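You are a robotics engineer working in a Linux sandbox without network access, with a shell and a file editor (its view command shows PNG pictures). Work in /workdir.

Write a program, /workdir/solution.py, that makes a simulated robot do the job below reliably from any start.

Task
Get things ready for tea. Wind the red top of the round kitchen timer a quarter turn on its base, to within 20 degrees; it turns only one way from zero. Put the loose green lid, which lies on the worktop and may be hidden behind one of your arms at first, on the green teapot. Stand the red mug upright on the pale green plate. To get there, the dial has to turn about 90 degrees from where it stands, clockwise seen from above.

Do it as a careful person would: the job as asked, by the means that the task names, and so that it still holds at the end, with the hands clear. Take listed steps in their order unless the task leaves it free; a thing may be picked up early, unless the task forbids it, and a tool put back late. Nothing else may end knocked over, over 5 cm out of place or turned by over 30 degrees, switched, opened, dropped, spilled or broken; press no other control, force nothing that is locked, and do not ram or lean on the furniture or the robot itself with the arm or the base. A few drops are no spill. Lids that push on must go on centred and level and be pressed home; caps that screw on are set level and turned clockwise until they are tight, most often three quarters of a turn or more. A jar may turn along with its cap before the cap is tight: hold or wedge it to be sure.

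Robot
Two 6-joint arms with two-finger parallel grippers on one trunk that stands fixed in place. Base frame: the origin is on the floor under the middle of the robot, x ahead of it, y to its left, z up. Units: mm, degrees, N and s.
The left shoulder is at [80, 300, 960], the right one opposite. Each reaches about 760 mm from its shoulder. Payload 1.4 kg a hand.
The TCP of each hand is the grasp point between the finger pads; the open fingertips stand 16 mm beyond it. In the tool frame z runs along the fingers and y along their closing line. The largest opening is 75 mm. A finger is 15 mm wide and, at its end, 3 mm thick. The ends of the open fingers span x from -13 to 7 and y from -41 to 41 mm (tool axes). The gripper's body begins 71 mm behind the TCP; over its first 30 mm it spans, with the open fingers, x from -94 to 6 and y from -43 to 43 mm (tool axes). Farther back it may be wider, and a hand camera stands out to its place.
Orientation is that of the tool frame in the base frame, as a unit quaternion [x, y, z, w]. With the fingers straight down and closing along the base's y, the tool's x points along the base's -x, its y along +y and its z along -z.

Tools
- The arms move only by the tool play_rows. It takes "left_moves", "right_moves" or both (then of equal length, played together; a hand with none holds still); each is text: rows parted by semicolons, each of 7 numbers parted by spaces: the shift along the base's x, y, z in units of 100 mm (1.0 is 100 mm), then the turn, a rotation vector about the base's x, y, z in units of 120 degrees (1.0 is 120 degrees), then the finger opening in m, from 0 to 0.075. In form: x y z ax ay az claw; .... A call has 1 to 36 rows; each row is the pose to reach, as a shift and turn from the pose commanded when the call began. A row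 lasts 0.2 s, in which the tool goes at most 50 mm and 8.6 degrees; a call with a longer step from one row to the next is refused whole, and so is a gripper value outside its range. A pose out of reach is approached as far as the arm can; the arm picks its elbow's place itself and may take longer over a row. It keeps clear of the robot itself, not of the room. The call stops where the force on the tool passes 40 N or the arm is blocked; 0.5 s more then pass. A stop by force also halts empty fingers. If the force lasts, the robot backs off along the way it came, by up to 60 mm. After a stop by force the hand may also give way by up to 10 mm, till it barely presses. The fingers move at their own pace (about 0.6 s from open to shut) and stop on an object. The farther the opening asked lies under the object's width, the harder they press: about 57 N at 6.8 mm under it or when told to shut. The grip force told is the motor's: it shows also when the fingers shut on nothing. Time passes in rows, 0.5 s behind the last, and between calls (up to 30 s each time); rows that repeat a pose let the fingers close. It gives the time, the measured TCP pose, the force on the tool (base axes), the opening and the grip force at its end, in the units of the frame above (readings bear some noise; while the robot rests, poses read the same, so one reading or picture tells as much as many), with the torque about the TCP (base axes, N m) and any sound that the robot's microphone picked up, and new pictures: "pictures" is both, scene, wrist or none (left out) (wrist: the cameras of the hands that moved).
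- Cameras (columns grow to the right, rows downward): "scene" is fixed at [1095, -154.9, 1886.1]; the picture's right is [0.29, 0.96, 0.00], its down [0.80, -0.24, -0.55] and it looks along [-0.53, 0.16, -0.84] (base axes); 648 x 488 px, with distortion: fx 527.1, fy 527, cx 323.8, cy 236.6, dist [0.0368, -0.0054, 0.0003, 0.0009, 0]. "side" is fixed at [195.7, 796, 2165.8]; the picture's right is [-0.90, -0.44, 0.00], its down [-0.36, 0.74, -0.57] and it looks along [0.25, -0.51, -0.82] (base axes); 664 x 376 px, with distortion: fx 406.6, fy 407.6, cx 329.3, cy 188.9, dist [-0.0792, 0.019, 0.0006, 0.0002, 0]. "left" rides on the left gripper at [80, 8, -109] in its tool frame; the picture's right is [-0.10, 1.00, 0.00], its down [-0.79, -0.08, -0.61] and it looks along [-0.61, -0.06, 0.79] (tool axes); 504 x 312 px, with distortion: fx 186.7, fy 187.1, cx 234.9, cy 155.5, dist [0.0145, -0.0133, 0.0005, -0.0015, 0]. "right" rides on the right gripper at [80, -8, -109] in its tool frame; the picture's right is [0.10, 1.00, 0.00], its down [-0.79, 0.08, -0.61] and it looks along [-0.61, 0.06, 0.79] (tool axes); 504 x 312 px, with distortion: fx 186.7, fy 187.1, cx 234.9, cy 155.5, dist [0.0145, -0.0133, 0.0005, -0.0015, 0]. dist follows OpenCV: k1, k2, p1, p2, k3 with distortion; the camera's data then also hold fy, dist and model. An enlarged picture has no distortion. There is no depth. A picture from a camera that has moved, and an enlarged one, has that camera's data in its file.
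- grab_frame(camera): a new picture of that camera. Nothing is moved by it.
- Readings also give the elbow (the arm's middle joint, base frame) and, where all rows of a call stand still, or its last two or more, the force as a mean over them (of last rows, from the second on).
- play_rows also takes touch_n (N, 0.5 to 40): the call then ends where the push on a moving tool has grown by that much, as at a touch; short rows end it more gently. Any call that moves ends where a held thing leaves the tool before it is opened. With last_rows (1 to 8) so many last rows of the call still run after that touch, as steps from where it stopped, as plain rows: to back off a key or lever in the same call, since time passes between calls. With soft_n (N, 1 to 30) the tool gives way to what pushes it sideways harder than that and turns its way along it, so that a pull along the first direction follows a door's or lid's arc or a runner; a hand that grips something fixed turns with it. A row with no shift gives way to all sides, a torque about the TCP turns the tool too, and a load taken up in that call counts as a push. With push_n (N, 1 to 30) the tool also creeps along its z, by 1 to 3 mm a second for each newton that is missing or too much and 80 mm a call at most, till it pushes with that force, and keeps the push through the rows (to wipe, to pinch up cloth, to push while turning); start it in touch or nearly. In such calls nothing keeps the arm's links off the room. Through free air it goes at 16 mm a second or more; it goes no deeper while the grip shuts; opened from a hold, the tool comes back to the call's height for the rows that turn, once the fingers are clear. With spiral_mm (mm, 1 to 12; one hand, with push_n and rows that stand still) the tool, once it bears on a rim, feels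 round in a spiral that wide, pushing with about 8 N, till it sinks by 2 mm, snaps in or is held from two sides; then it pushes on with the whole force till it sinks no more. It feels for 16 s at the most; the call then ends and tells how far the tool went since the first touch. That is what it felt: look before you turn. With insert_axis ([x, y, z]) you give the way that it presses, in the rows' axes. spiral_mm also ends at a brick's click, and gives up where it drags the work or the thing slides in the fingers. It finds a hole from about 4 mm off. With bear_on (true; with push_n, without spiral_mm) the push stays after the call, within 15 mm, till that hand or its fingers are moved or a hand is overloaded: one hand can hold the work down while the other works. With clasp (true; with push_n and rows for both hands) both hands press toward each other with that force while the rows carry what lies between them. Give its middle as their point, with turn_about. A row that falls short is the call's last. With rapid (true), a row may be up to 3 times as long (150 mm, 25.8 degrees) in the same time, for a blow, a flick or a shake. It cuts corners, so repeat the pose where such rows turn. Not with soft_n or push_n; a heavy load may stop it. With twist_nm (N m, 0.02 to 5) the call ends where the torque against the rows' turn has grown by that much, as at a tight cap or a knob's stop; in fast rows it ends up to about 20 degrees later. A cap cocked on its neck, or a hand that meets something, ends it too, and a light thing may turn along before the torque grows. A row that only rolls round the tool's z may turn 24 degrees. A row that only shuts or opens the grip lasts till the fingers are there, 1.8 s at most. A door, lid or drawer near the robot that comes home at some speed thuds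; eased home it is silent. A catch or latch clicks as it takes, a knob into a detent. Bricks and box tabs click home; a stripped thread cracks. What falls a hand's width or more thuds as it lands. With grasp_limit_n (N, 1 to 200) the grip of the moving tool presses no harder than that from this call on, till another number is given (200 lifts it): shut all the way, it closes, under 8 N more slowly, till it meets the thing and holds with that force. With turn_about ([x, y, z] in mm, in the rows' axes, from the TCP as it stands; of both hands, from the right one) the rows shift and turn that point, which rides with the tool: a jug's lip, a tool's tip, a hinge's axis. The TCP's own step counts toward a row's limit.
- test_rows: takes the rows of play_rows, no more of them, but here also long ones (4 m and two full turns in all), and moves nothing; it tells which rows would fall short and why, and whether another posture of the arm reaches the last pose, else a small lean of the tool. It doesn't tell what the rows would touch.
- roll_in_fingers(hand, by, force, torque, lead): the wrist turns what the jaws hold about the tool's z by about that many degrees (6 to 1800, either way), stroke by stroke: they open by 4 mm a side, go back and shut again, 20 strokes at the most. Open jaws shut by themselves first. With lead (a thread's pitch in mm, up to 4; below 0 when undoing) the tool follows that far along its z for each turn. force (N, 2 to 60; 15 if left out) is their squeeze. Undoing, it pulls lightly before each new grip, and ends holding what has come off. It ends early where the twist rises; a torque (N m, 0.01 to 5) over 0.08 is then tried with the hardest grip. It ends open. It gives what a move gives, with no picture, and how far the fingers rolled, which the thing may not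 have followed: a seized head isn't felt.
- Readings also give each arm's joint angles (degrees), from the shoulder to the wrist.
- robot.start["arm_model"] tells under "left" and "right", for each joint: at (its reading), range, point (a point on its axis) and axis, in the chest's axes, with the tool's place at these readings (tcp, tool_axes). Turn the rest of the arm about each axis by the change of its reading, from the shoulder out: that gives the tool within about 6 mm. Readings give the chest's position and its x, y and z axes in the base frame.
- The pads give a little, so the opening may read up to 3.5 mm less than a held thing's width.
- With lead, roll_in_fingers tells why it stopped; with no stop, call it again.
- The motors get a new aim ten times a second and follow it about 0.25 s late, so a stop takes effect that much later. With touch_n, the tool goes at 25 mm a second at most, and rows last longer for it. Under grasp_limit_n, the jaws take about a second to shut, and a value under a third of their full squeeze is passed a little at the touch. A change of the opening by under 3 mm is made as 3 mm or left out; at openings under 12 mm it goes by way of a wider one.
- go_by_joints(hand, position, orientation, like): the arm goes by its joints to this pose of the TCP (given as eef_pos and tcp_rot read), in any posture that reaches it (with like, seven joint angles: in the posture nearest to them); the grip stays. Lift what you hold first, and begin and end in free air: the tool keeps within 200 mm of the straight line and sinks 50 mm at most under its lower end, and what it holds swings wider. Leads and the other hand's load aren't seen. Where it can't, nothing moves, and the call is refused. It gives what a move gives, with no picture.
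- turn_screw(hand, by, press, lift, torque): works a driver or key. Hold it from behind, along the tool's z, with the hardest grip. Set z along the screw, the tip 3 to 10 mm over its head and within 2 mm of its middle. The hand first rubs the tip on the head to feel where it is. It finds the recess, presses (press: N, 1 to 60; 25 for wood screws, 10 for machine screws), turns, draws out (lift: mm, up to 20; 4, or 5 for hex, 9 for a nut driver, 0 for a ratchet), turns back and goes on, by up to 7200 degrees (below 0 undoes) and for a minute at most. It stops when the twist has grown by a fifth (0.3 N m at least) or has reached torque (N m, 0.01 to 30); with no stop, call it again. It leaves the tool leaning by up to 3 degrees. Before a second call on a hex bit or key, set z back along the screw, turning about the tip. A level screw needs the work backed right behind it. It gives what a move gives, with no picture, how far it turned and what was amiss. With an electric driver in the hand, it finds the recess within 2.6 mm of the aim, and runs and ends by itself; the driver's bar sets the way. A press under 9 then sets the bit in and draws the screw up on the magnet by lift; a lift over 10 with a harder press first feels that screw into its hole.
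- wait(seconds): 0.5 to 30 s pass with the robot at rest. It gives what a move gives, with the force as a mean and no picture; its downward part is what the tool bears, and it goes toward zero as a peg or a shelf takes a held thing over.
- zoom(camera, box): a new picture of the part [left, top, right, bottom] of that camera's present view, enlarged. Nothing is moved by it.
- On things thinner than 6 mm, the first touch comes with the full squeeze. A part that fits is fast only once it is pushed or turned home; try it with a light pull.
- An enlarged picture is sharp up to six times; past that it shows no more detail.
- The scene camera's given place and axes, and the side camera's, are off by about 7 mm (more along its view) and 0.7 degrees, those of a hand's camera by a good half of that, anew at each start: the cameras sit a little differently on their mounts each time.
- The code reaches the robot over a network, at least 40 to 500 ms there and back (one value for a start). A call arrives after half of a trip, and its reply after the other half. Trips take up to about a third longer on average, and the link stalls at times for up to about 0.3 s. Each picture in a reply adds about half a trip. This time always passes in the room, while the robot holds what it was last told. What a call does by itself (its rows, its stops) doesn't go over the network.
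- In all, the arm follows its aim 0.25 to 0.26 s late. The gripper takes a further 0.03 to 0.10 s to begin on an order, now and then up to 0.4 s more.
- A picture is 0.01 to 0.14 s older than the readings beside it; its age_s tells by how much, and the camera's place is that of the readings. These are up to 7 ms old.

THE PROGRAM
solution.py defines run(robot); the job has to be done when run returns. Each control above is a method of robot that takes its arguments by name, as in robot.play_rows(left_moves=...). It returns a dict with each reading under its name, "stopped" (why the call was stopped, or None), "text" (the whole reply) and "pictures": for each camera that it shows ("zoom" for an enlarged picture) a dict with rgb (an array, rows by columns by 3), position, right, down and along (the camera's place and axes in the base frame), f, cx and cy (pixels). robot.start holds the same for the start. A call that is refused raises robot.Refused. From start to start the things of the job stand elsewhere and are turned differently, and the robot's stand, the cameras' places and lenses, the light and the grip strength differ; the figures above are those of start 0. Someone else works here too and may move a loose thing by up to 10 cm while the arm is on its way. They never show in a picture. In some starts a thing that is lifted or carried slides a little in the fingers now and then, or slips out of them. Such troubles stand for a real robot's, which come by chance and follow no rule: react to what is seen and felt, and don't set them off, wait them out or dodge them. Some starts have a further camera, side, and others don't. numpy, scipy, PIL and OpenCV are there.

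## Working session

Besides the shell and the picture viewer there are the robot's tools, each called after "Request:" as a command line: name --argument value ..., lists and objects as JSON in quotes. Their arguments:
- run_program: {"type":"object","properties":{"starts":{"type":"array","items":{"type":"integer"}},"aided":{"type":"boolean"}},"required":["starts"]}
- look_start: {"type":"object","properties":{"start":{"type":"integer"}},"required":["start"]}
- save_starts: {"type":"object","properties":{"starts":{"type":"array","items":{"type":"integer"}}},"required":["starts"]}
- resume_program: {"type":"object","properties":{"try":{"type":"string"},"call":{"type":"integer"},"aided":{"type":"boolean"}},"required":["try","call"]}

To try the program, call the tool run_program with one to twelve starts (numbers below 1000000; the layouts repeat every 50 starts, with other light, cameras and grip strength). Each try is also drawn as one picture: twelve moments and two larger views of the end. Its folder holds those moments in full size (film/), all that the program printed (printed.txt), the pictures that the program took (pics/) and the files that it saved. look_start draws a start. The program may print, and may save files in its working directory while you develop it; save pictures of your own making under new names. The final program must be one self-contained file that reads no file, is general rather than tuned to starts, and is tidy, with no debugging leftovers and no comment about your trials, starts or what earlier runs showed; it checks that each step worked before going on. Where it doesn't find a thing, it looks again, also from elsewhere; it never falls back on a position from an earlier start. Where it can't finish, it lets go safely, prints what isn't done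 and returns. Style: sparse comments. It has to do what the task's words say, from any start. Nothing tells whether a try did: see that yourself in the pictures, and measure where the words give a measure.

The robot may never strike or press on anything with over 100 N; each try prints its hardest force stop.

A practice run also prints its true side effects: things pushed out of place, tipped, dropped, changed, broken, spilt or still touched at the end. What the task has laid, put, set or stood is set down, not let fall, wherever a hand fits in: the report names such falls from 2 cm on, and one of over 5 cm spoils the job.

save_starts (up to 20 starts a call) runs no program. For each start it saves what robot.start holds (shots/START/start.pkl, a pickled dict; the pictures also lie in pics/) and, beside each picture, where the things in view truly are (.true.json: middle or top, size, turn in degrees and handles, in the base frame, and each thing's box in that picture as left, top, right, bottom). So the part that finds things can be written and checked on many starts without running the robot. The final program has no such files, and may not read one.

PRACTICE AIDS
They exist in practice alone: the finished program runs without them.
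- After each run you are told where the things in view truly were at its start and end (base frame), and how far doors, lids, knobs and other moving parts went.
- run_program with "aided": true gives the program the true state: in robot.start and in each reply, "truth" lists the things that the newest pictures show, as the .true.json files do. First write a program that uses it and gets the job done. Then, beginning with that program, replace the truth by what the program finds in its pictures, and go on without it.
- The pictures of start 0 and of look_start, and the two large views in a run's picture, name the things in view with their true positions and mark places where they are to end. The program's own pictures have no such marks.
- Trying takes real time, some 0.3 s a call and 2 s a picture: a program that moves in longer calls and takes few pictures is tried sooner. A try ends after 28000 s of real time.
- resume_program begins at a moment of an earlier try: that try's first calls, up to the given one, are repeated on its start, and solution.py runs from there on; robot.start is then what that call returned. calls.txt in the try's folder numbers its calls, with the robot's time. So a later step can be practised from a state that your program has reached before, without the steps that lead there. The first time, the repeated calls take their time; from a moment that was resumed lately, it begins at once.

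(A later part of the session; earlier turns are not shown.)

```bash
cd /workdir && sed -n 900,1410p solution.py
```

```text
        raise Trouble(f"no hand can take the {name} to its place")
    return best[1]


def plan_put(arm, things, name, grasp, seat):
    yaw, cost = put_costs(arm, things, name, grasp, seat)
    if np.isinf(cost.min()):
        raise Trouble(f"the {name} can't be set on its place as it is held")
    return yaw[cost.argmin()]


def plan_slide(arm, things, foot, radius):
    """The least sideways shift that brings a thing just gripped out from under what overhangs it."""
    (pos, rot), cylinders = arm.pose(), obstacles(things)
    shifts = np.vstack([ring(r, 0, 16) for r in (0, 12, 24, 36, 48, 60)])
    tall = cylinders[cylinders[:, 3] > foot[2] + 30]
    gaps = [np.min(flat((foot + share * shifts)[:, None] - tall[:, :3]) - tall[:, 2] - radius, 1, initial=10.0)
            for share in (0.0, 0.3, 1.0)]
    room = clearance(pos + shifts, rot, hand_points(arm.width, False), cylinders)
    cost = 0.2 * flat(shifts) - gaps[2] + 5 * np.maximum(gaps[0] - gaps[1], 0) + 2 * np.maximum(min(room[0], 12) - room, 0)
    return shifts[np.where(arm.reach(pos + shifts + 6 * UP, rot)[1] > 0, cost, np.inf).argmin()]


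def plan_vantage(arm, things, name, pos, rot):
    """Joint angles of a roomy pose that shows a thing, with a free line from there to the given pose."""
    yaw, points, cylinders = bearing(rot[:, 2]), hand_points(arm.opening), obstacles(things)
    up, back, dip, swing = grid(np.arange(0.0, 181, 12), np.arange(0.0, 181, 20), [0, 8, 16, 24], [0, askew(arm, pos, yaw) / 2])
    turns = turn_of(turn(np.outer(-swing, UP)) @ turn(np.outer(dip, heading(yaw + 90))))
    ways = [(pos + share * (np.outer(up, UP) - back[:, None] * heading(yaw - swing)), turn(share * turns) @ rot)
            for share in (1.0, 0.75, 0.5, 0.3, 0.15, 0.0)]
    gaps = [clearance(p, r, points, cylinders) for p, r in ways]
    q, margin = arm.reach(*ways[0])
    eye, axes = arm.camera.lens()
    rays = (things[name].pos + SHAPES[name].points[::6] - ways[0][0][:, None]) @ ways[0][1] - eye
    at_tips = eye + rays * (14.0 - eye[2]) / np.maximum(rays[..., 2:], 1.0)
    masked = (at_tips[..., 0] < 15) & (np.abs(at_tips[..., 1]) > arm.opening / 2 - 8)
    hidden = np.maximum(ramp(np.abs(rays @ axes[1]) / np.maximum(rays @ axes[2], 1.0), 0.62, 0.9), masked).mean(1)
    astray = arm.astray(things[name].pos)
    cost = (1 + arm.unsure()) * shortfall(margin, 7 + 3.3 * arm.unsure(), 0.5) + 4 * hidden
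    cost += 3 * shortfall(gaps[0], 32 + 2.5 * astray, 10 + 1.5 * astray, 8)
    cost += 2 * shortfall(np.min(gaps, 0) - np.minimum(gaps[-1], 20.0), 0, -6, 8)
    cost += (up / 150) ** 2 + (back / 150) ** 2 + (dip / 30) ** 2 + (swing / 40) ** 2
    if np.isinf(cost.min()):
        raise Trouble(f"there is no room to look at the {name}")
    return q[cost.argmin()]


def plan_route(arm, goal, points, cylinders, room, step):
    """Joint rows to the goal by the lowest way that keeps so much room."""
    def raised(q, level):
        lifts = np.arange(np.clip(q[1] + 35, 1, 35))  # leaning farther back, the wrist would near the shoulder's axis
        steps = np.minimum(q + np.outer(lifts, [0, -1, 0, 1, 0, 0]), np.maximum(q, arm.limits[:, 1] - 4))
        high = placed(*arm.forward(steps)[:2], points)[..., 2].min(1) >= level
        return steps[high.argmax() if high.any() else -1]

    for level in np.arange(WORKTOP + 20, WORKTOP + 230, 10):
        way = [arm.q, raised(arm.q, level), raised(goal, level), goal]
        if clearance(*arm.forward(np.linspace(way[1], way[2], 25))[:2], points, cylinders).min() >= room:
            break
    return np.vstack([arm.sweep(a, b, step) for a, b in zip(way, way[1:]) if np.abs(a - b).max() > 0.01] + [goal])


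RUN_DOWN = 0.103  # degrees a second
WIND_TO, WOUND_ENOUGH, STILL_WOUND = 103.0, 94.0, 79.0
SEARCHED = (380.0, -640.0), (800.0, 680.0)


class Dial:
    """How far the timer is wound, by the numbers on its top and the red mark on its base."""

    def __init__(self):
        self.zero = np.zeros(360)  # for each bearing, what speaks for the top's zero pointing there
        self.wound, self.clock = 0, None
        self.stroke = 0.0  # made since the last reading
        self.unchecked = 0  # turned since the mark was last seen, so the base may have gone along

    def now(self, clock):
        return max(self.wound - RUN_DOWN * (clock - self.clock), 0.0) if self.clock else 0.0

    def mark(self):
        return self.zero.argmax() + self.wound

    def read(self, sights, clock):
        """Take in views with their fits."""
        def widened(evidence):
            return gaussian_filter1d(maximum_filter1d(evidence, 5, mode="wrap"), 1.5, mode="wrap")

        if not sights:
            return
        numbers = sum(widened(np.maximum(read_dial(*sight), 0.0) ** 2) for sight in sights)
        mark = np.max([read_mark(*sight) for sight in sights], 0)
        if not self.wound + self.stroke:
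            self.zero += numbers + widened(0.5 * (mark > 0.25))
        else:
            turns = range(int(self.now(clock) - self.wound) - 5, int(self.stroke) + 8)
            turned = max(turns, key=lambda t: (np.roll(self.zero, -t) + numbers).max())
            self.zero = np.roll(self.zero, -turned) + numbers
            self.wound, self.unchecked = self.wound + turned, self.unchecked + int(self.stroke)
            slips = np.arange(-8, self.unchecked + 10)
            shown = mark[(self.mark() - slips) % 360]
            if shown.max() > 0.25:
                self.wound, self.unchecked = max(self.wound - slips[shown.argmax()], 0), 0
        self.stroke, self.clock = 0.0, clock


class Job:
    def __init__(self, robot):
        self.robot, self.scene, self.dial = robot, Camera(robot, "scene"), Dial()
        self.arms = [Arm(robot, side) for side in ("left", "right")]
        self.things, self.held, self.working, self.ticking = {}, None, None, False

    def clock(self):
        return max(arm.clock for arm in self.arms)

    # Finding and measuring

    def confirm(self, camera, name, place):
        """The thing, if an enlarged picture shows it standing near this place."""
        shape = SHAPES[name]
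        view = camera.close_up(shape.points + place, 60 if len(shape.handle) else 30)
        fit = locate(view, shape, place, UPRIGHT, (15, 0, 15), 0.01 if camera is self.scene else 4)
        if fit.support < shape.enough or fit.score < 0.3 or abs(fit.pos[2] - WORKTOP) > 60:
            return None
        ray = fit.pos + shape.middle - view.eye
        thing = Thing(np.r_[(fit.pos + ray * (WORKTOP - fit.pos[2]) / ray[2])[:2], WORKTOP])
        if len(shape.handle):
            thing.handle += read_handle(view, shape, fit)
        return thing

    def unmoved(self, name):
        thing = self.things[name]
        again = thing.on_worktop and self.confirm(self.scene, name, thing.pos)
        return again and flat(again.pos - thing.pos) < 10

    def survey(self, camera):
        """Look for the things that are missing, and follow those that have moved. Tells whether any has."""
        view, moved = camera.whole(), False
        for name, shape in SHAPES.items():
            old = self.things.get(name)
            if self.held and self.held.name == name or old and (camera is not self.scene or not old.on_worktop):
                continue
            for place, score in likely_places(view, shape, *((old.pos[:2] - 125, old.pos[:2] + 125) if old else SEARCHED)):
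                if old and (flat(place - old.pos) < 12 + shape.radius / 20 or score < 0.35):
                    break
                thing = self.confirm(camera, name, place)
                if thing and old and flat(thing.pos - old.pos) < 10:
                    break
                if thing:
                    self.things[name], moved = thing, moved or bool(old)
                    break
        return moved

    def find(self, *names):
        """Make sure that these things are known: if need be the hands' cameras search the worktop."""
        for arm, yaw in itertools.product(self.arms[::1 if "mug" in names else -1], (0.0, 40.0, -40.0)):
            if all(name in self.things for name in names):
                return
            if self.held:
                break
            self.look_out(arm, yaw)
            self.survey(self.scene)
            self.survey(arm.camera)
        for name in names:
            if name not in self.things:
                raise Trouble(f"the {name} can't be found")

    def sight(self, arm, shape, pos, rot=UPRIGHT, window=(36, 27, 36), tilt=4.0, seated=False):
        """An enlarged view of a thing from the hand, and its fit there or None."""
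        view = arm.camera.close_up(shape.framed @ rot.T + pos, min(max(window), 26) if window[0] < 60 else 200)
        if self.held and shape is not CARGO[self.held.name].lifted:
            view.hide(placed(*self.held.pose(), CARGO[self.held.name].lifted.points)[0], 3.0)
        fit = locate(view, shape, pos, rot, window, tilt)
        if seated:
            fit = max(fit, locate_cocked(view, shape, pos), key=Fit.worth)
        faint = seated and shape.colour == "green"  # against the teapot
        return view, fit if fit.support >= shape.enough - 0.22 * faint and fit.score > 0.25 else None

    def look(self, arm, name):
        """Measure a thing from the hand, and bring the arm's pose into line with it."""
        thing, shape = self.things[name], SHAPES[name]
        last, yaw = thing.pos, thing.yaw
        for _ in range(6):
            view, fit = self.sight(arm, shape, last, seated=not thing.on_worktop)
            if fit is None:
                view, fit = self.sight(arm, shape, last, window=(120, 20, 120))
            if fit is None:
                del self.things[name]
                raise Trouble(f"the {name} isn't where it was")
            if np.linalg.norm(fit.pos - last) < 6 + shape.radius / 20:
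                break
            last = fit.pos
            arm.wait()
        if name == "mug":
            thing.handle += read_handle(view, shape, fit)
        if name == "pot":
            below = fit.pos + fit.rot @ POT_MOUTH.middle - POT_MOUTH.middle
            mouth = fit_outline(view, POT_MOUTH, below, UPRIGHT, [8, 8, 8, 1.5, 1.5])
            shape, fit = (POT_MOUTH, mouth) if mouth.support > POT_MOUTH.enough else (shape, fit)
        seen, lean = (fit.pos + fit.rot @ shape.middle, fit.rot[:, 2]), 1 if thing.on_worktop else 8
        off = arm.learn(*seen, thing.pos + shape.middle, lean)
        if off is not None and self.unmoved(name):
            arm.forget()
            off = arm.learn(*seen, thing.pos + shape.middle, lean)
        if off is not None:
            thing.pos = thing.pos + off
        if off is not None or abs(wrap(thing.yaw - yaw)) > 25:
            raise Outdated(f"the {name} keeps moving")
        return view, fit

    def planned(self, name, plan, *args):
        """A plan for getting at a thing. If there is none, the hands first measure how far off it truly is."""
        try:
            return plan(self.arms, self.things, *args)
        except Trouble:
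            for arm in self.arms:
                way = self.things[name].pos - arm.points[0]
                if flat(way) < 750:
                    self.look_out(arm, bearing(way))
                    arm.forget()
                    self.look(arm, name)
        return plan(self.arms, self.things, *args)

    def check_hold(self):
        """Measure how the thing sits in the fingers."""
        held, cargo = self.held, CARGO[self.held.name]
        if not held.gripped():
            raise Trouble(f"the {held.name} has left the fingers")
        fit = self.sight(held.arm, cargo.lifted, *held.pose(), window=(12, cargo.slide, 12), tilt=8.0)[1]
        if fit and (fit.support > 0.66 or np.linalg.norm(fit.pos - held.pose()[0]) < 6):
            held.set(fit.pos, fit.rot)

    # Moving

    def bulk(self, arm):
        """Points on the hand and on what it holds."""
        points = hand_points(arm.opening)
        return np.vstack([points, CARGO[self.held.name].bulk @ self.held.rot.T + self.held.pos]) if self.held else points

    def travel(self, arm, goal):
        room, step = (24.0, 26.0) if self.held else (32.0 + 1.5 * arm.astray(arm.forward(goal)[0][0]), 42.0)
        arm.play(plan_route(arm, goal, self.bulk(arm), obstacles(self.things), room, step))

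    def look_out(self, arm, yaw):
        self.use(arm)
        self.travel(arm, arm.reach(arm.points[0] * [1, 1, 0] + 370 * heading(yaw) + 1110 * UP, hand_rot(yaw, 28))[0][0])

    def use(self, arm):
        """Only one arm at a time is over the worktop."""
        if self.working not in (None, arm):
            self.travel(self.working, self.working.parked)
        self.working = arm

    def home_in(self, arm, name, pos, rot, above):
        """Bring the open fingers down around a thing, by way of a roomy pose. Returns the views of it on the way."""
        def margin():
            return arm.reach([pos, hover], rot)[1].min()

        hover = pos + above * UP
        planned, thing = margin(), self.things[name]
        self.use(arm)
        self.travel(arm, plan_vantage(arm, self.things, name, hover, rot))
        if self.survey(self.scene):
            raise Outdated("things keep moving")
        sights = [self.look(arm, name)]
        if margin() < np.clip(planned - 3, 0.3, 5):
            raise Outdated(f"the {name} is hard to reach")
        for part in (0.6, 1.0) if np.linalg.norm(arm.pose()[0] - hover) > 100 else (1.0,):
            arm.go(hover, rot, part=part)
            sights.append(self.look(arm, name))
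        if flat(arm.pose()[0] - pos) > 3:
            arm.settle(hover, rot)
            sights.append(self.look(arm, name))
        arm.settle(pos, rot, step=10.0)
        fit = self.sight(arm, SHAPES[name], thing.pos, window=(9, 9, 12), seated=not thing.on_worktop)[1]
        if not fit or flat(fit.pos - thing.pos) > 5:
            self.look(arm, name)
            arm.settle(pos, rot)
        return sights

    def withdraw(self):
        """Take the working hand up from where it is, and let go unless it still carries something."""
        arm = self.working
        if not self.held and not arm.opening:
            arm.grip(OPEN if arm.width > 30 else 44.0)
        pos, rot = arm.pose()
        if clearance(pos, rot, self.bulk(arm), obstacles(self.things))[0] < 20:
            arm.rise(40.0)
        if arm.adrift:
            arm.take_up(arm.q)

    # The steps

    def wind_timer(self):
        for _ in range(20):
            self.find("timer")
            if self.dial.now(self.clock()) >= WOUND_ENOUGH:
                self.find_mark()
                self.ticking = self.dial.wound >= WOUND_ENOUGH - 5
                if self.ticking:
                    return
            wound = self.dial.now(self.clock())
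            arm, pitch, yaw, size = self.planned("timer", plan_stroke, WIND_TO - wound)
            pos = self.things["timer"].pos + grip_offset("timer", yaw, pitch)
            if arm.opening != OPEN:
                arm.grip(OPEN)
            self.dial.read(self.home_in(arm, "timer", pos, hand_rot(yaw, pitch), 32.0) + self.dial_from_afar(), self.clock())
            size = min(size, WIND_TO - self.dial.wound)
            if size > 3:
                self.stroke(arm, yaw, pitch, size)
            arm.rise(34.0)
            self.dial.read([self.look(arm, "timer")] + self.dial_from_afar(), self.clock())
        raise Trouble("the dial doesn't follow the fingers")

    def find_mark(self):
        """If the mark on the base has been out of sight, look for it from afar and from other sides."""
        if self.dial.unchecked:
            self.use(None)
            self.dial.read(self.dial_from_afar(), self.clock())
        for slip in (10, 70):
            peek = self.dial.unchecked and plan_peek(self.arms, self.things, self.dial.mark() - slip)
            if peek:
                self.use(peek[0])
                self.travel(*peek)
                self.dial.read([self.look(peek[0], "timer")], self.clock())

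    def keep_wound(self):
        if self.ticking and self.dial.now(self.clock()) < STILL_WOUND:
            self.ticking = False
            self.attempt(self.wind_timer)

    def dial_from_afar(self):
        shape, place = SHAPES["timer"], self.things["timer"].pos
        view = self.scene.close_up(shape.framed + place, 24)
        fit = locate(view, shape, place, UPRIGHT, (15, 0, 15), 0.01)
        return [(view, fit)] if fit.support > 0.5 else []

    def stroke(self, arm, yaw, pitch, size):
        """Turn the dial clockwise, bearing down on it so that the base stays."""
        arm.grip(0.0, grasp_limit_n=20)
        if not 54 < arm.width < 66:
            raise Trouble("the fingers missed the dial")
        share = np.r_[np.zeros(6), ease(size / 2.5)[:, 0], np.ones(5)]
        press = np.r_[np.linspace(0, 1, 7)[1:], np.ones(len(share) - 10), np.linspace(1, 0, 5)[1:]]
        (pos, rot), offset, turns = arm.pose(), grip_offset("timer", yaw, pitch), turn(np.outer(share, -size * UP))
        path, margin = arm.solve(pos - offset + turns @ offset, turns @ rot, arm.q)
        if margin.min() < 0:
            raise Trouble("the stroke is out of reach")
        self.dial.stroke = size
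        arm.play(path, arm.give(path, 10.0 * press, -0.05 * press))
        arm.grip(OPEN)

    def take(self, name):
        cargo, thing = CARGO[name], self.things[name]
        arm, pitch, yaw, side = self.planned(name, plan_take, name)
        if arm.opening != cargo.opening:
            arm.grip(cargo.opening)
        self.home_in(arm, name, thing.pos + grip_offset(name, yaw, pitch, side), hand_rot(yaw, pitch), cargo.above)
        arm.grip(0.0, grasp_limit_n=cargo.squeeze)
        self.held, arm.load = Held(name, arm, self.things.pop(name).pos), cargo.weight
        if not self.held.gripped():
            raise Trouble(f"the fingers missed the {name}")
        grip, width = self.held.pos, arm.width
        shift, (pos, rot) = plan_slide(arm, self.things, thing.pos, SHAPES[name].radius), arm.pose()
        if shift.any():
            arm.go(pos + shift + 6 * UP, rot, step=8.0)
        arm.rise(30.0, step=10.0)
        self.check_hold()
        if thing.on_worktop and (np.linalg.norm(self.held.pos - grip) > 11 or arm.width < width - 2.5):
            self.put(self.held.below())
            raise Trouble(f"the {name} slides in the fingers")

    def put(self, seat, base=None):
        """Set what is held on a seat, which may be that of another thing, let go and rise."""
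        held, arm, cargo = self.held, self.held.arm, CARGO[self.held.name]
        yaw, tips = plan_put(arm, self.things, held.name, held.grasp(), seat), np.arange(12.0)

        def over(height):
            pos, rot = put_pose(seat + height * UP, yaw, tips, held.grasp())
            k = (np.maximum(4.5 - arm.reach(pos, rot)[1], 0) + 0.1 * tips).argmin()
            return pos[k], rot[k]

        self.travel(arm, arm.reach(*over(OVER_SEAT + 3))[0][0])
        if self.survey(self.scene):
            raise Outdated("things keep moving")
        for k in range(6 if base else 0):
            self.check_hold()
            self.look(arm, base)
            if k and flat(held.pose()[0] - seat) < cargo.play / 4:
                break
            arm.settle(*over(OVER_SEAT - 3), step=15.0)
        arm.set_down(*over(-1.0))
        if not held.gripped() or not -7 < held.pose()[0][2] - seat[2] < 4:
            self.check_hold()
            if not -7 < held.pose()[0][2] - seat[2] < 4 + 0.7 * tilt_of(held.pose()[1]):
                raise Trouble(f"the {held.name} doesn't come down on its place")
        arm.load = 0.0
        arm.go(*arm.pose())
        arm.grip(cargo.opening)
        self.things[held.name], self.held = Thing(seat), None
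        arm.rise(cargo.above)

    def sits(self, name):
        """Whether a thing just let go stands level on its seat."""
        cargo, seat = CARGO[name], self.things[name].pos
        fit = self.sight(self.working, SHAPES[name], seat, window=(24, 15, 24), seated=True)[1]
        return fit and flat(fit.pos - seat) < cargo.play + 2 and abs(fit.pos[2] - seat[2]) < 5 and tilt_of(fit.rot) < cargo.lean

    def move_onto(self, name):
        base = CARGO[name].base
        if not self.held:
            self.keep_wound()
            self.find(name, base)
            self.take(name)
        self.find(base)
        self.put(seat_of(name, self.things), base)
        if not self.sits(name):
            raise Trouble(f"the {name} doesn't sit right on the {base}")

    def let_go(self):
        """Set down what is still held: where it came from, or else right below."""
        if self.held:
            for place in self.held.origin, self.held.below():
                self.attempt(lambda: self.held and self.put(place))
        if self.held:
            self.held, self.working.load = None, 0.0
            self.attempt(self.withdraw)

    def prepare(self):
        """Lift both hands clear of the worktop and out of the scene camera's way."""
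        for arm in self.arms:
            pos, rot = arm.pose()
            arm.go(np.array([pos[0] - 30, pos[1], max(pos[2] + 10, WORKTOP + 100)]), turn(-15 * rot[:, 1]) @ rot)
            arm.take_up(arm.parked)
            arm.camera.calibrate()
        self.survey(self.scene)

    def attempt(self, step, *args):
        """Try a step till it is done. Returns None, or what is wrong."""
        wrong, failures = None, 0.0
        while failures < 4:
            try:
                if wrong:
                    self.recover(wrong)
                return step(*args)
            except Exception as trouble:  # also a refused call or a failed fit must not leave a thing in the hand
                wrong, failures = trouble, failures + (0.4 if isinstance(trouble, Outdated) else 1)
        return wrong

    def recover(self, trouble):
        """Get clear and look again. A lid that has slipped may lie on the teapot."""
        lost = self.held and not self.held.gripped()
        if lost:
            self.held, self.working.load = None, 0.0
        if self.working:
            self.withdraw()
        if isinstance(trouble, Outdated) and not lost:
            return
        if self.working and not self.held:
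            self.travel(self.working, self.working.parked)
        self.survey(self.scene)
        if not self.held and "lid" not in self.things and "pot" in self.things:
            if covered(self.scene.whole(), self.things["pot"].pos):
                self.things["lid"] = Thing(seat_of("lid", self.things))


class Held:
    """A thing in a hand's fingers, with its pose in the tool frame."""

    def __init__(self, name, arm, origin):
        self.name, self.arm, self.origin = name, arm, origin
        self.set(origin, UPRIGHT)

    def set(self, pos, rot):
        tool_pos, tool_rot = self.arm.pose()
        self.pos, self.rot = (pos - tool_pos) @ tool_rot, tool_rot.T @ rot

    def pose(self):
        tool_pos, tool_rot = self.arm.pose()
        return tool_pos + tool_rot @ self.pos, tool_rot @ self.rot

    def below(self):
        return np.r_[self.pose()[0][:2], WORKTOP]

    def grasp(self):
        return self.pos, self.rot[:, 2]

    def gripped(self):
        low, high = CARGO[self.name].widths
        return low < self.arm.width < high


def run(robot):
    job = Job(robot)
    job.attempt(job.prepare)
    steps = {"the timer is not wound": [job.wind_timer], "the lid is not on the teapot": [job.move_onto, "lid"],
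             "the mug is not on the plate": [job.move_onto, "mug"]}
    wrong = {}
    for words in 2 * list(steps):  # a step that has failed may work once the others have made room
        if wrong.get(words, True):
            wrong[words] = job.attempt(*steps[words])
            job.let_go()
    job.keep_wound()
    job.attempt(job.use, None)
    for words, why in wrong.items():
        if why:
            print(f"Not done: {words}: {why}")
```

```bash
cd /workdir && awk '{ if (length($0) > 120) print FILENAME": "FNR": "length($0) }' src/[a-f]_*.py; python -m pyflakes solution.py 2>&1 | head; cat dev_shim.py; cat ed.py; cat drop_shim.py
```

```text
src/b_shapes.py: 72: 122
src/b_shapes.py: 100: 123
src/c_vision.py: 197: 125
src/c_vision.py: 245: 129
src/c_vision.py: 290: 121
src/d_arm.py: 29: 128
src/d_arm.py: 30: 121
src/d_arm.py: 97: 121
src/d_arm.py: 115: 121
src/d_arm.py: 144: 122
src/e_plan.py: 12: 129
src/e_plan.py: 14: 136
src/e_plan.py: 15: 132
src/e_plan.py: 16: 142
src/e_plan.py: 92: 122
src/e_plan.py: 108: 121
src/e_plan.py: 121: 125
src/e_plan.py: 128: 123
src/e_plan.py: 146: 122
src/e_plan.py: 195: 123
src/e_plan.py: 202: 128
src/f_job.py: 82: 123
src/f_job.py: 177: 121
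src/f_job.py: 246: 125
src/f_job.py: 346: 128
python3.13: No module named pyflakes


import pickle, time, traceback
np.set_printoptions(precision=1, suppress=True, linewidth=200)
OUT = open('trace.txt', 'w'); SIGHTS = []; MOVES = []
def say(*a): print(*a, file=OUT, flush=True)
class Logged:
    def __init__(s, robot):
        s.r = robot; s.start = robot.start; s.Refused = robot.Refused; s.n = 0; s.last = robot.start; s.pic = None
        s.T = {t['name']: t for t in robot.start.get('truth', [])}; s.fresh = set()
    def __getattr__(s, name):
        def call(**k):
            r = getattr(s.r, name)(**k); s.n += 1
            if 'clock' in r: s.last = r
            for p in r.get('pictures', {}).values(): s.pic = p
            for t in r.get('truth', []):
                o = s.T.get(t['name'])
                if o and t['name'] in NAMES.values() and np.linalg.norm(np.subtract(o['centre'], t['centre'])) > 1.5 and not (JOB[0].held and NAMES[JOB[0].held.name] == t['name']):
                    say('      TRUTH moved', t['name'], o['centre'], t['centre'], t.get('yaw'), t.get('tilt'))
                s.T[t['name']] = t
            extra = {a: b for a, b in r.items() if 'sound' in a or 'hear' in a or 'microphone' in a}
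            if extra or r.get('stopped') or any('out of reach' in x for x in r): say('      !!', s.n, name, r.get('stopped'), extra, [(x, r[x]) for x in r if 'reach' in x or 'width' in x])
            return r
        return call
NAMES = {'timer': 'kitchen timer', 'lid': 'teapot lid', 'pot': 'teapot', 'mug': 'mug', 'plate': 'side plate'}
JOB = []; LAST = [0]
def truth(name):
    t = JOB[0].robot.T.get(NAMES[name])
    if not t: return np.full(3, np.nan)
    c = np.array(t['centre']) + {'pot': 3, 'mug': -19}.get(name, 0) * heading(t['yaw']); c[2] -= t['size'][2] / 2
    return c
def tr(name):
    t = JOB[0].robot.T.get(NAMES[name], {}); return f"{truth(name)} yaw {t.get('yaw')} tilt {t.get('tilt')}"
def hook(cls, name):
    def deco(f):
        old = getattr(cls, name) if not isinstance(cls, dict) else cls[name]
        new = lambda *a, **k: f(old, *a, **k)
        if isinstance(cls, dict): cls[name] = new
        else: setattr(cls, name, new)
    return deco
def stamp(): return '%3d %5.1f' % (JOB[0].robot.n, JOB[0].robot.last['clock'])
@hook(Job, '__init__')
def _(old, s, r): JOB.append(s); old(s, r)
@hook(Arm, 'play')
def _(old, s, path, lead=0.0, wiggle=False):
    q0, p0 = s.q, s.pose()[0]; old(s, path, lead, wiggle); p = s.forward(path[-1])[0][0]
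    MOVES.append((s.side, q0, path, s.aim.copy(), s.q.copy(), s.load, wiggle))
    say(stamp(), '  play', s.side[0], len(path), 'by', p - p0, 'err', s.pose()[0] - p, 'q', s.q.round(), 'F', np.array(JOB[0].robot.last[s.side + '_force']), 'W' if wiggle else '', '%.1f' % s.load if s.load else '')
@hook(Arm, 'grip')
def _(old, s, o, **k): old(s, o, **k); say(stamp(), '  grip', o, '->', s.width, JOB[0].robot.last[s.side + '_finger_force'])
@hook(HandCamera, 'calibrate')
def _(old, s): ok = old(s); say(stamp(), 'mount', s.name, ok, s.mount); return ok
@hook(globals(), 'locate')
def _(old, view, shape, pos, rot, window, tilt):
    fit = old(view, shape, pos, rot, window, tilt); J = JOB[0]; name = next((k for k, v in SHAPES.items() if v is shape), 'lifted' if shape is LIFTED_LID else 'fingers')
    SIGHTS.append(dict(n=J.robot.n, name=name, rgb=view.rgb.astype(np.uint8), eye=view.eye, axes=view.axes, f=view.f, centre=view.centre, dist=view.dist, clear=view.clear,
                       args=(pos, rot, window, tilt), fit=(fit.pos, fit.rot, fit.support, fit.score), T=dict(J.robot.T), held=J.held and J.held.name,
                       arm=J.working and (J.working.side, J.working.pose(), J.working.q, J.working.width)))
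    say(stamp(), '  see', name, 'far' if tilt < .1 else 'wrist', 'off', fit.pos - pos, 'tilt', turn_of(fit.rot @ rot.T)[:2], 'sup %.2f score %.2f' % (fit.support, fit.score), 'WIDE' if window[0] > 60 else '')
    return fit
@hook(Job, 'confirm')
def _(old, s, camera, name, place):
    t = old(s, camera, name, place)
    say(stamp(), 'confirm', camera.name, name, place, t and (t.pos - truth(name), t.yaw, round(t.handle.max(), 2)), '| true', tr(name)); return t
@hook(Job, 'check_hold')
def _(old, s):
    old(s); h = s.held; b = CARGO[h.name].base
    if b in s.things: say(stamp(), '  hold', h.pos, 'tilt %.1f' % tilt_of(h.pose()[1]), 'to seat', h.pose()[0] - seat_of(h.name, s.things), '| true', truth(h.name) - truth(b) - CARGO[h.name].seat * UP, s.robot.T.get(NAMES[h.name], {}).get('tilt'))
@hook(Job, 'look')
def _(old, s, arm, name):
    r = old(s, arm, name); h = s.held
    if h: say(stamp(), '  look: to seat', h.pose()[0] - seat_of(h.name, s.things), '| true', truth(h.name) - truth(name) - CARGO[h.name].seat * UP, s.robot.T.get(NAMES[h.name], {}).get('tilt'), 'sup %.2f' % r[1].support)
    return r
@hook(Dial, 'read')
def _(old, s, sights, clock):
    old(s, sights, clock); T = JOB[0].robot.T
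    say(stamp(), 'DIAL', s.wound, 'zero', s.zero.argmax(), 'unchecked', s.unchecked, 'marks', np.array([read_mark(*x).max() for x in sights]), '| true', T.get('dial', {}).get('now'), 'base', T.get('kitchen timer', {}).get('yaw'))
for _n in ('plan_stroke', 'plan_take', 'plan_put', 'plan_slide'):
    @hook(globals(), _n)
    def _(old, *a):
        r = old(*a); t = old.__name__, [getattr(v, 'side', None) or round(float(v), 1) for v in (r if isinstance(r, tuple) else np.atleast_1d(r))]
        if LAST[0] != t: say(stamp(), *t); LAST[0] = t
        return r
@hook(Job, 'sits')
def _(old, s, name):
    r = old(s, name); b = CARGO[name].base
    say(stamp(), 'SITS', name, r, '| true', truth(name) - truth(b) - CARGO[name].seat * UP, s.robot.T.get(NAMES[name], {}).get('tilt')); return r
@hook(Job, 'recover')
def _(old, s, t):
    say(stamp(), 'RECOVER', type(t).__name__, t); print('recover', str(t)[:70])
    if not isinstance(t, Trouble): say(*traceback.format_exception(t)); print('BUG', type(t))
    old(s, t)
_run = run
def run(robot):
    r = Logged(robot)
    try: _run(r)
    except Exception: say(traceback.format_exc()); raise
    finally:
        say(stamp(), 'END', *[k + ' ' + tr(k) for k in NAMES], r.T.get('dial', {}).get('now'))
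        pickle.dump(SIGHTS, open('sights.pkl', 'wb')); pickle.dump(MOVES, open('moves.pkl', 'wb'))
SCENE_SHIFT = np.array([0.0, 0, 0])
@hook(Camera, 'view')
def _(old, s, pic): return View(pic, SCENE_SHIFT)
@hook(Arm, 'forget')
def _(old, s): old(s); say(stamp(), 'FORGET', s.side, s.offsets); print('forget', s.side)
@hook(Arm, 'learn')
def _(old, s, *a):
    r = old(s, *a); say(stamp(), '  learn', s.side[0], s.offsets, '' if r is None else f'MOVED {r}'); return r
def sub(f,a,b,n=1):
    s=open(f).read(); assert s.count(a)>=1,(f,a)
    if n==1: assert s.count(a)==1,(f,a,s.count(a))
    open(f,'w').write(s.replace(a,b))
def between(f,a,b,new):
    s=open(f).read(); i=s.index(a); j=s.index(b,i+1) if b else len(s)
    open(f,'w').write(s[:i]+new+s[j:])
A,B,C,D,P,J=['/workdir/src/'+x for x in ('a_head.py','b_shapes.py','c_vision.py','d_arm.py','e_plan.py','f_job.py')]
DROPPED=[]
@hook(Job,'travel')
def _(old,s,arm,goal):
    if not s.held or s.held.name!=DROP or DROPPED: return old(s,arm,goal)
    DROPPED.append(1)
    rng=np.random.default_rng(int(abs(s.robot.start['left_eef_pos'][0]*1000+s.robot.start['right_eef_pos'][2]*77)))
    path=plan_route(arm,goal,s.bulk(arm),obstacles(s.things),24.0,26.0)
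    path=np.vstack([np.linspace(a,b,3)[:2] for a,b in zip(path,path[1:])]);p,r,_=arm.forward(path);d=flat(p+r@s.held.pos-seat_of(DROP,s.things));want=rng.uniform(*DROP_RANGE)
    k=np.argmax(d<want);arm.play(path[:k+1][::-1][::2][::-1]);print('drop at %.0f'%d[k],'height %.0f'%(s.held.pose()[0][2]-900))
    arm.opening=32.0;arm.send(arm.aim);arm.opening=0.0;arm.send(arm.aim);s.scene.whole();say('DROPPED',tr(DROP));print('landed',tr(DROP))
    raise Trouble('dropped')
@hook(Job,'wind_timer')
def _(old,s): pass
@hook(Job,'move_onto')
def _(old,s,name):
    if name==DROP: old(s,name)
DROP,DROP_RANGE='lid',(15,105)
```

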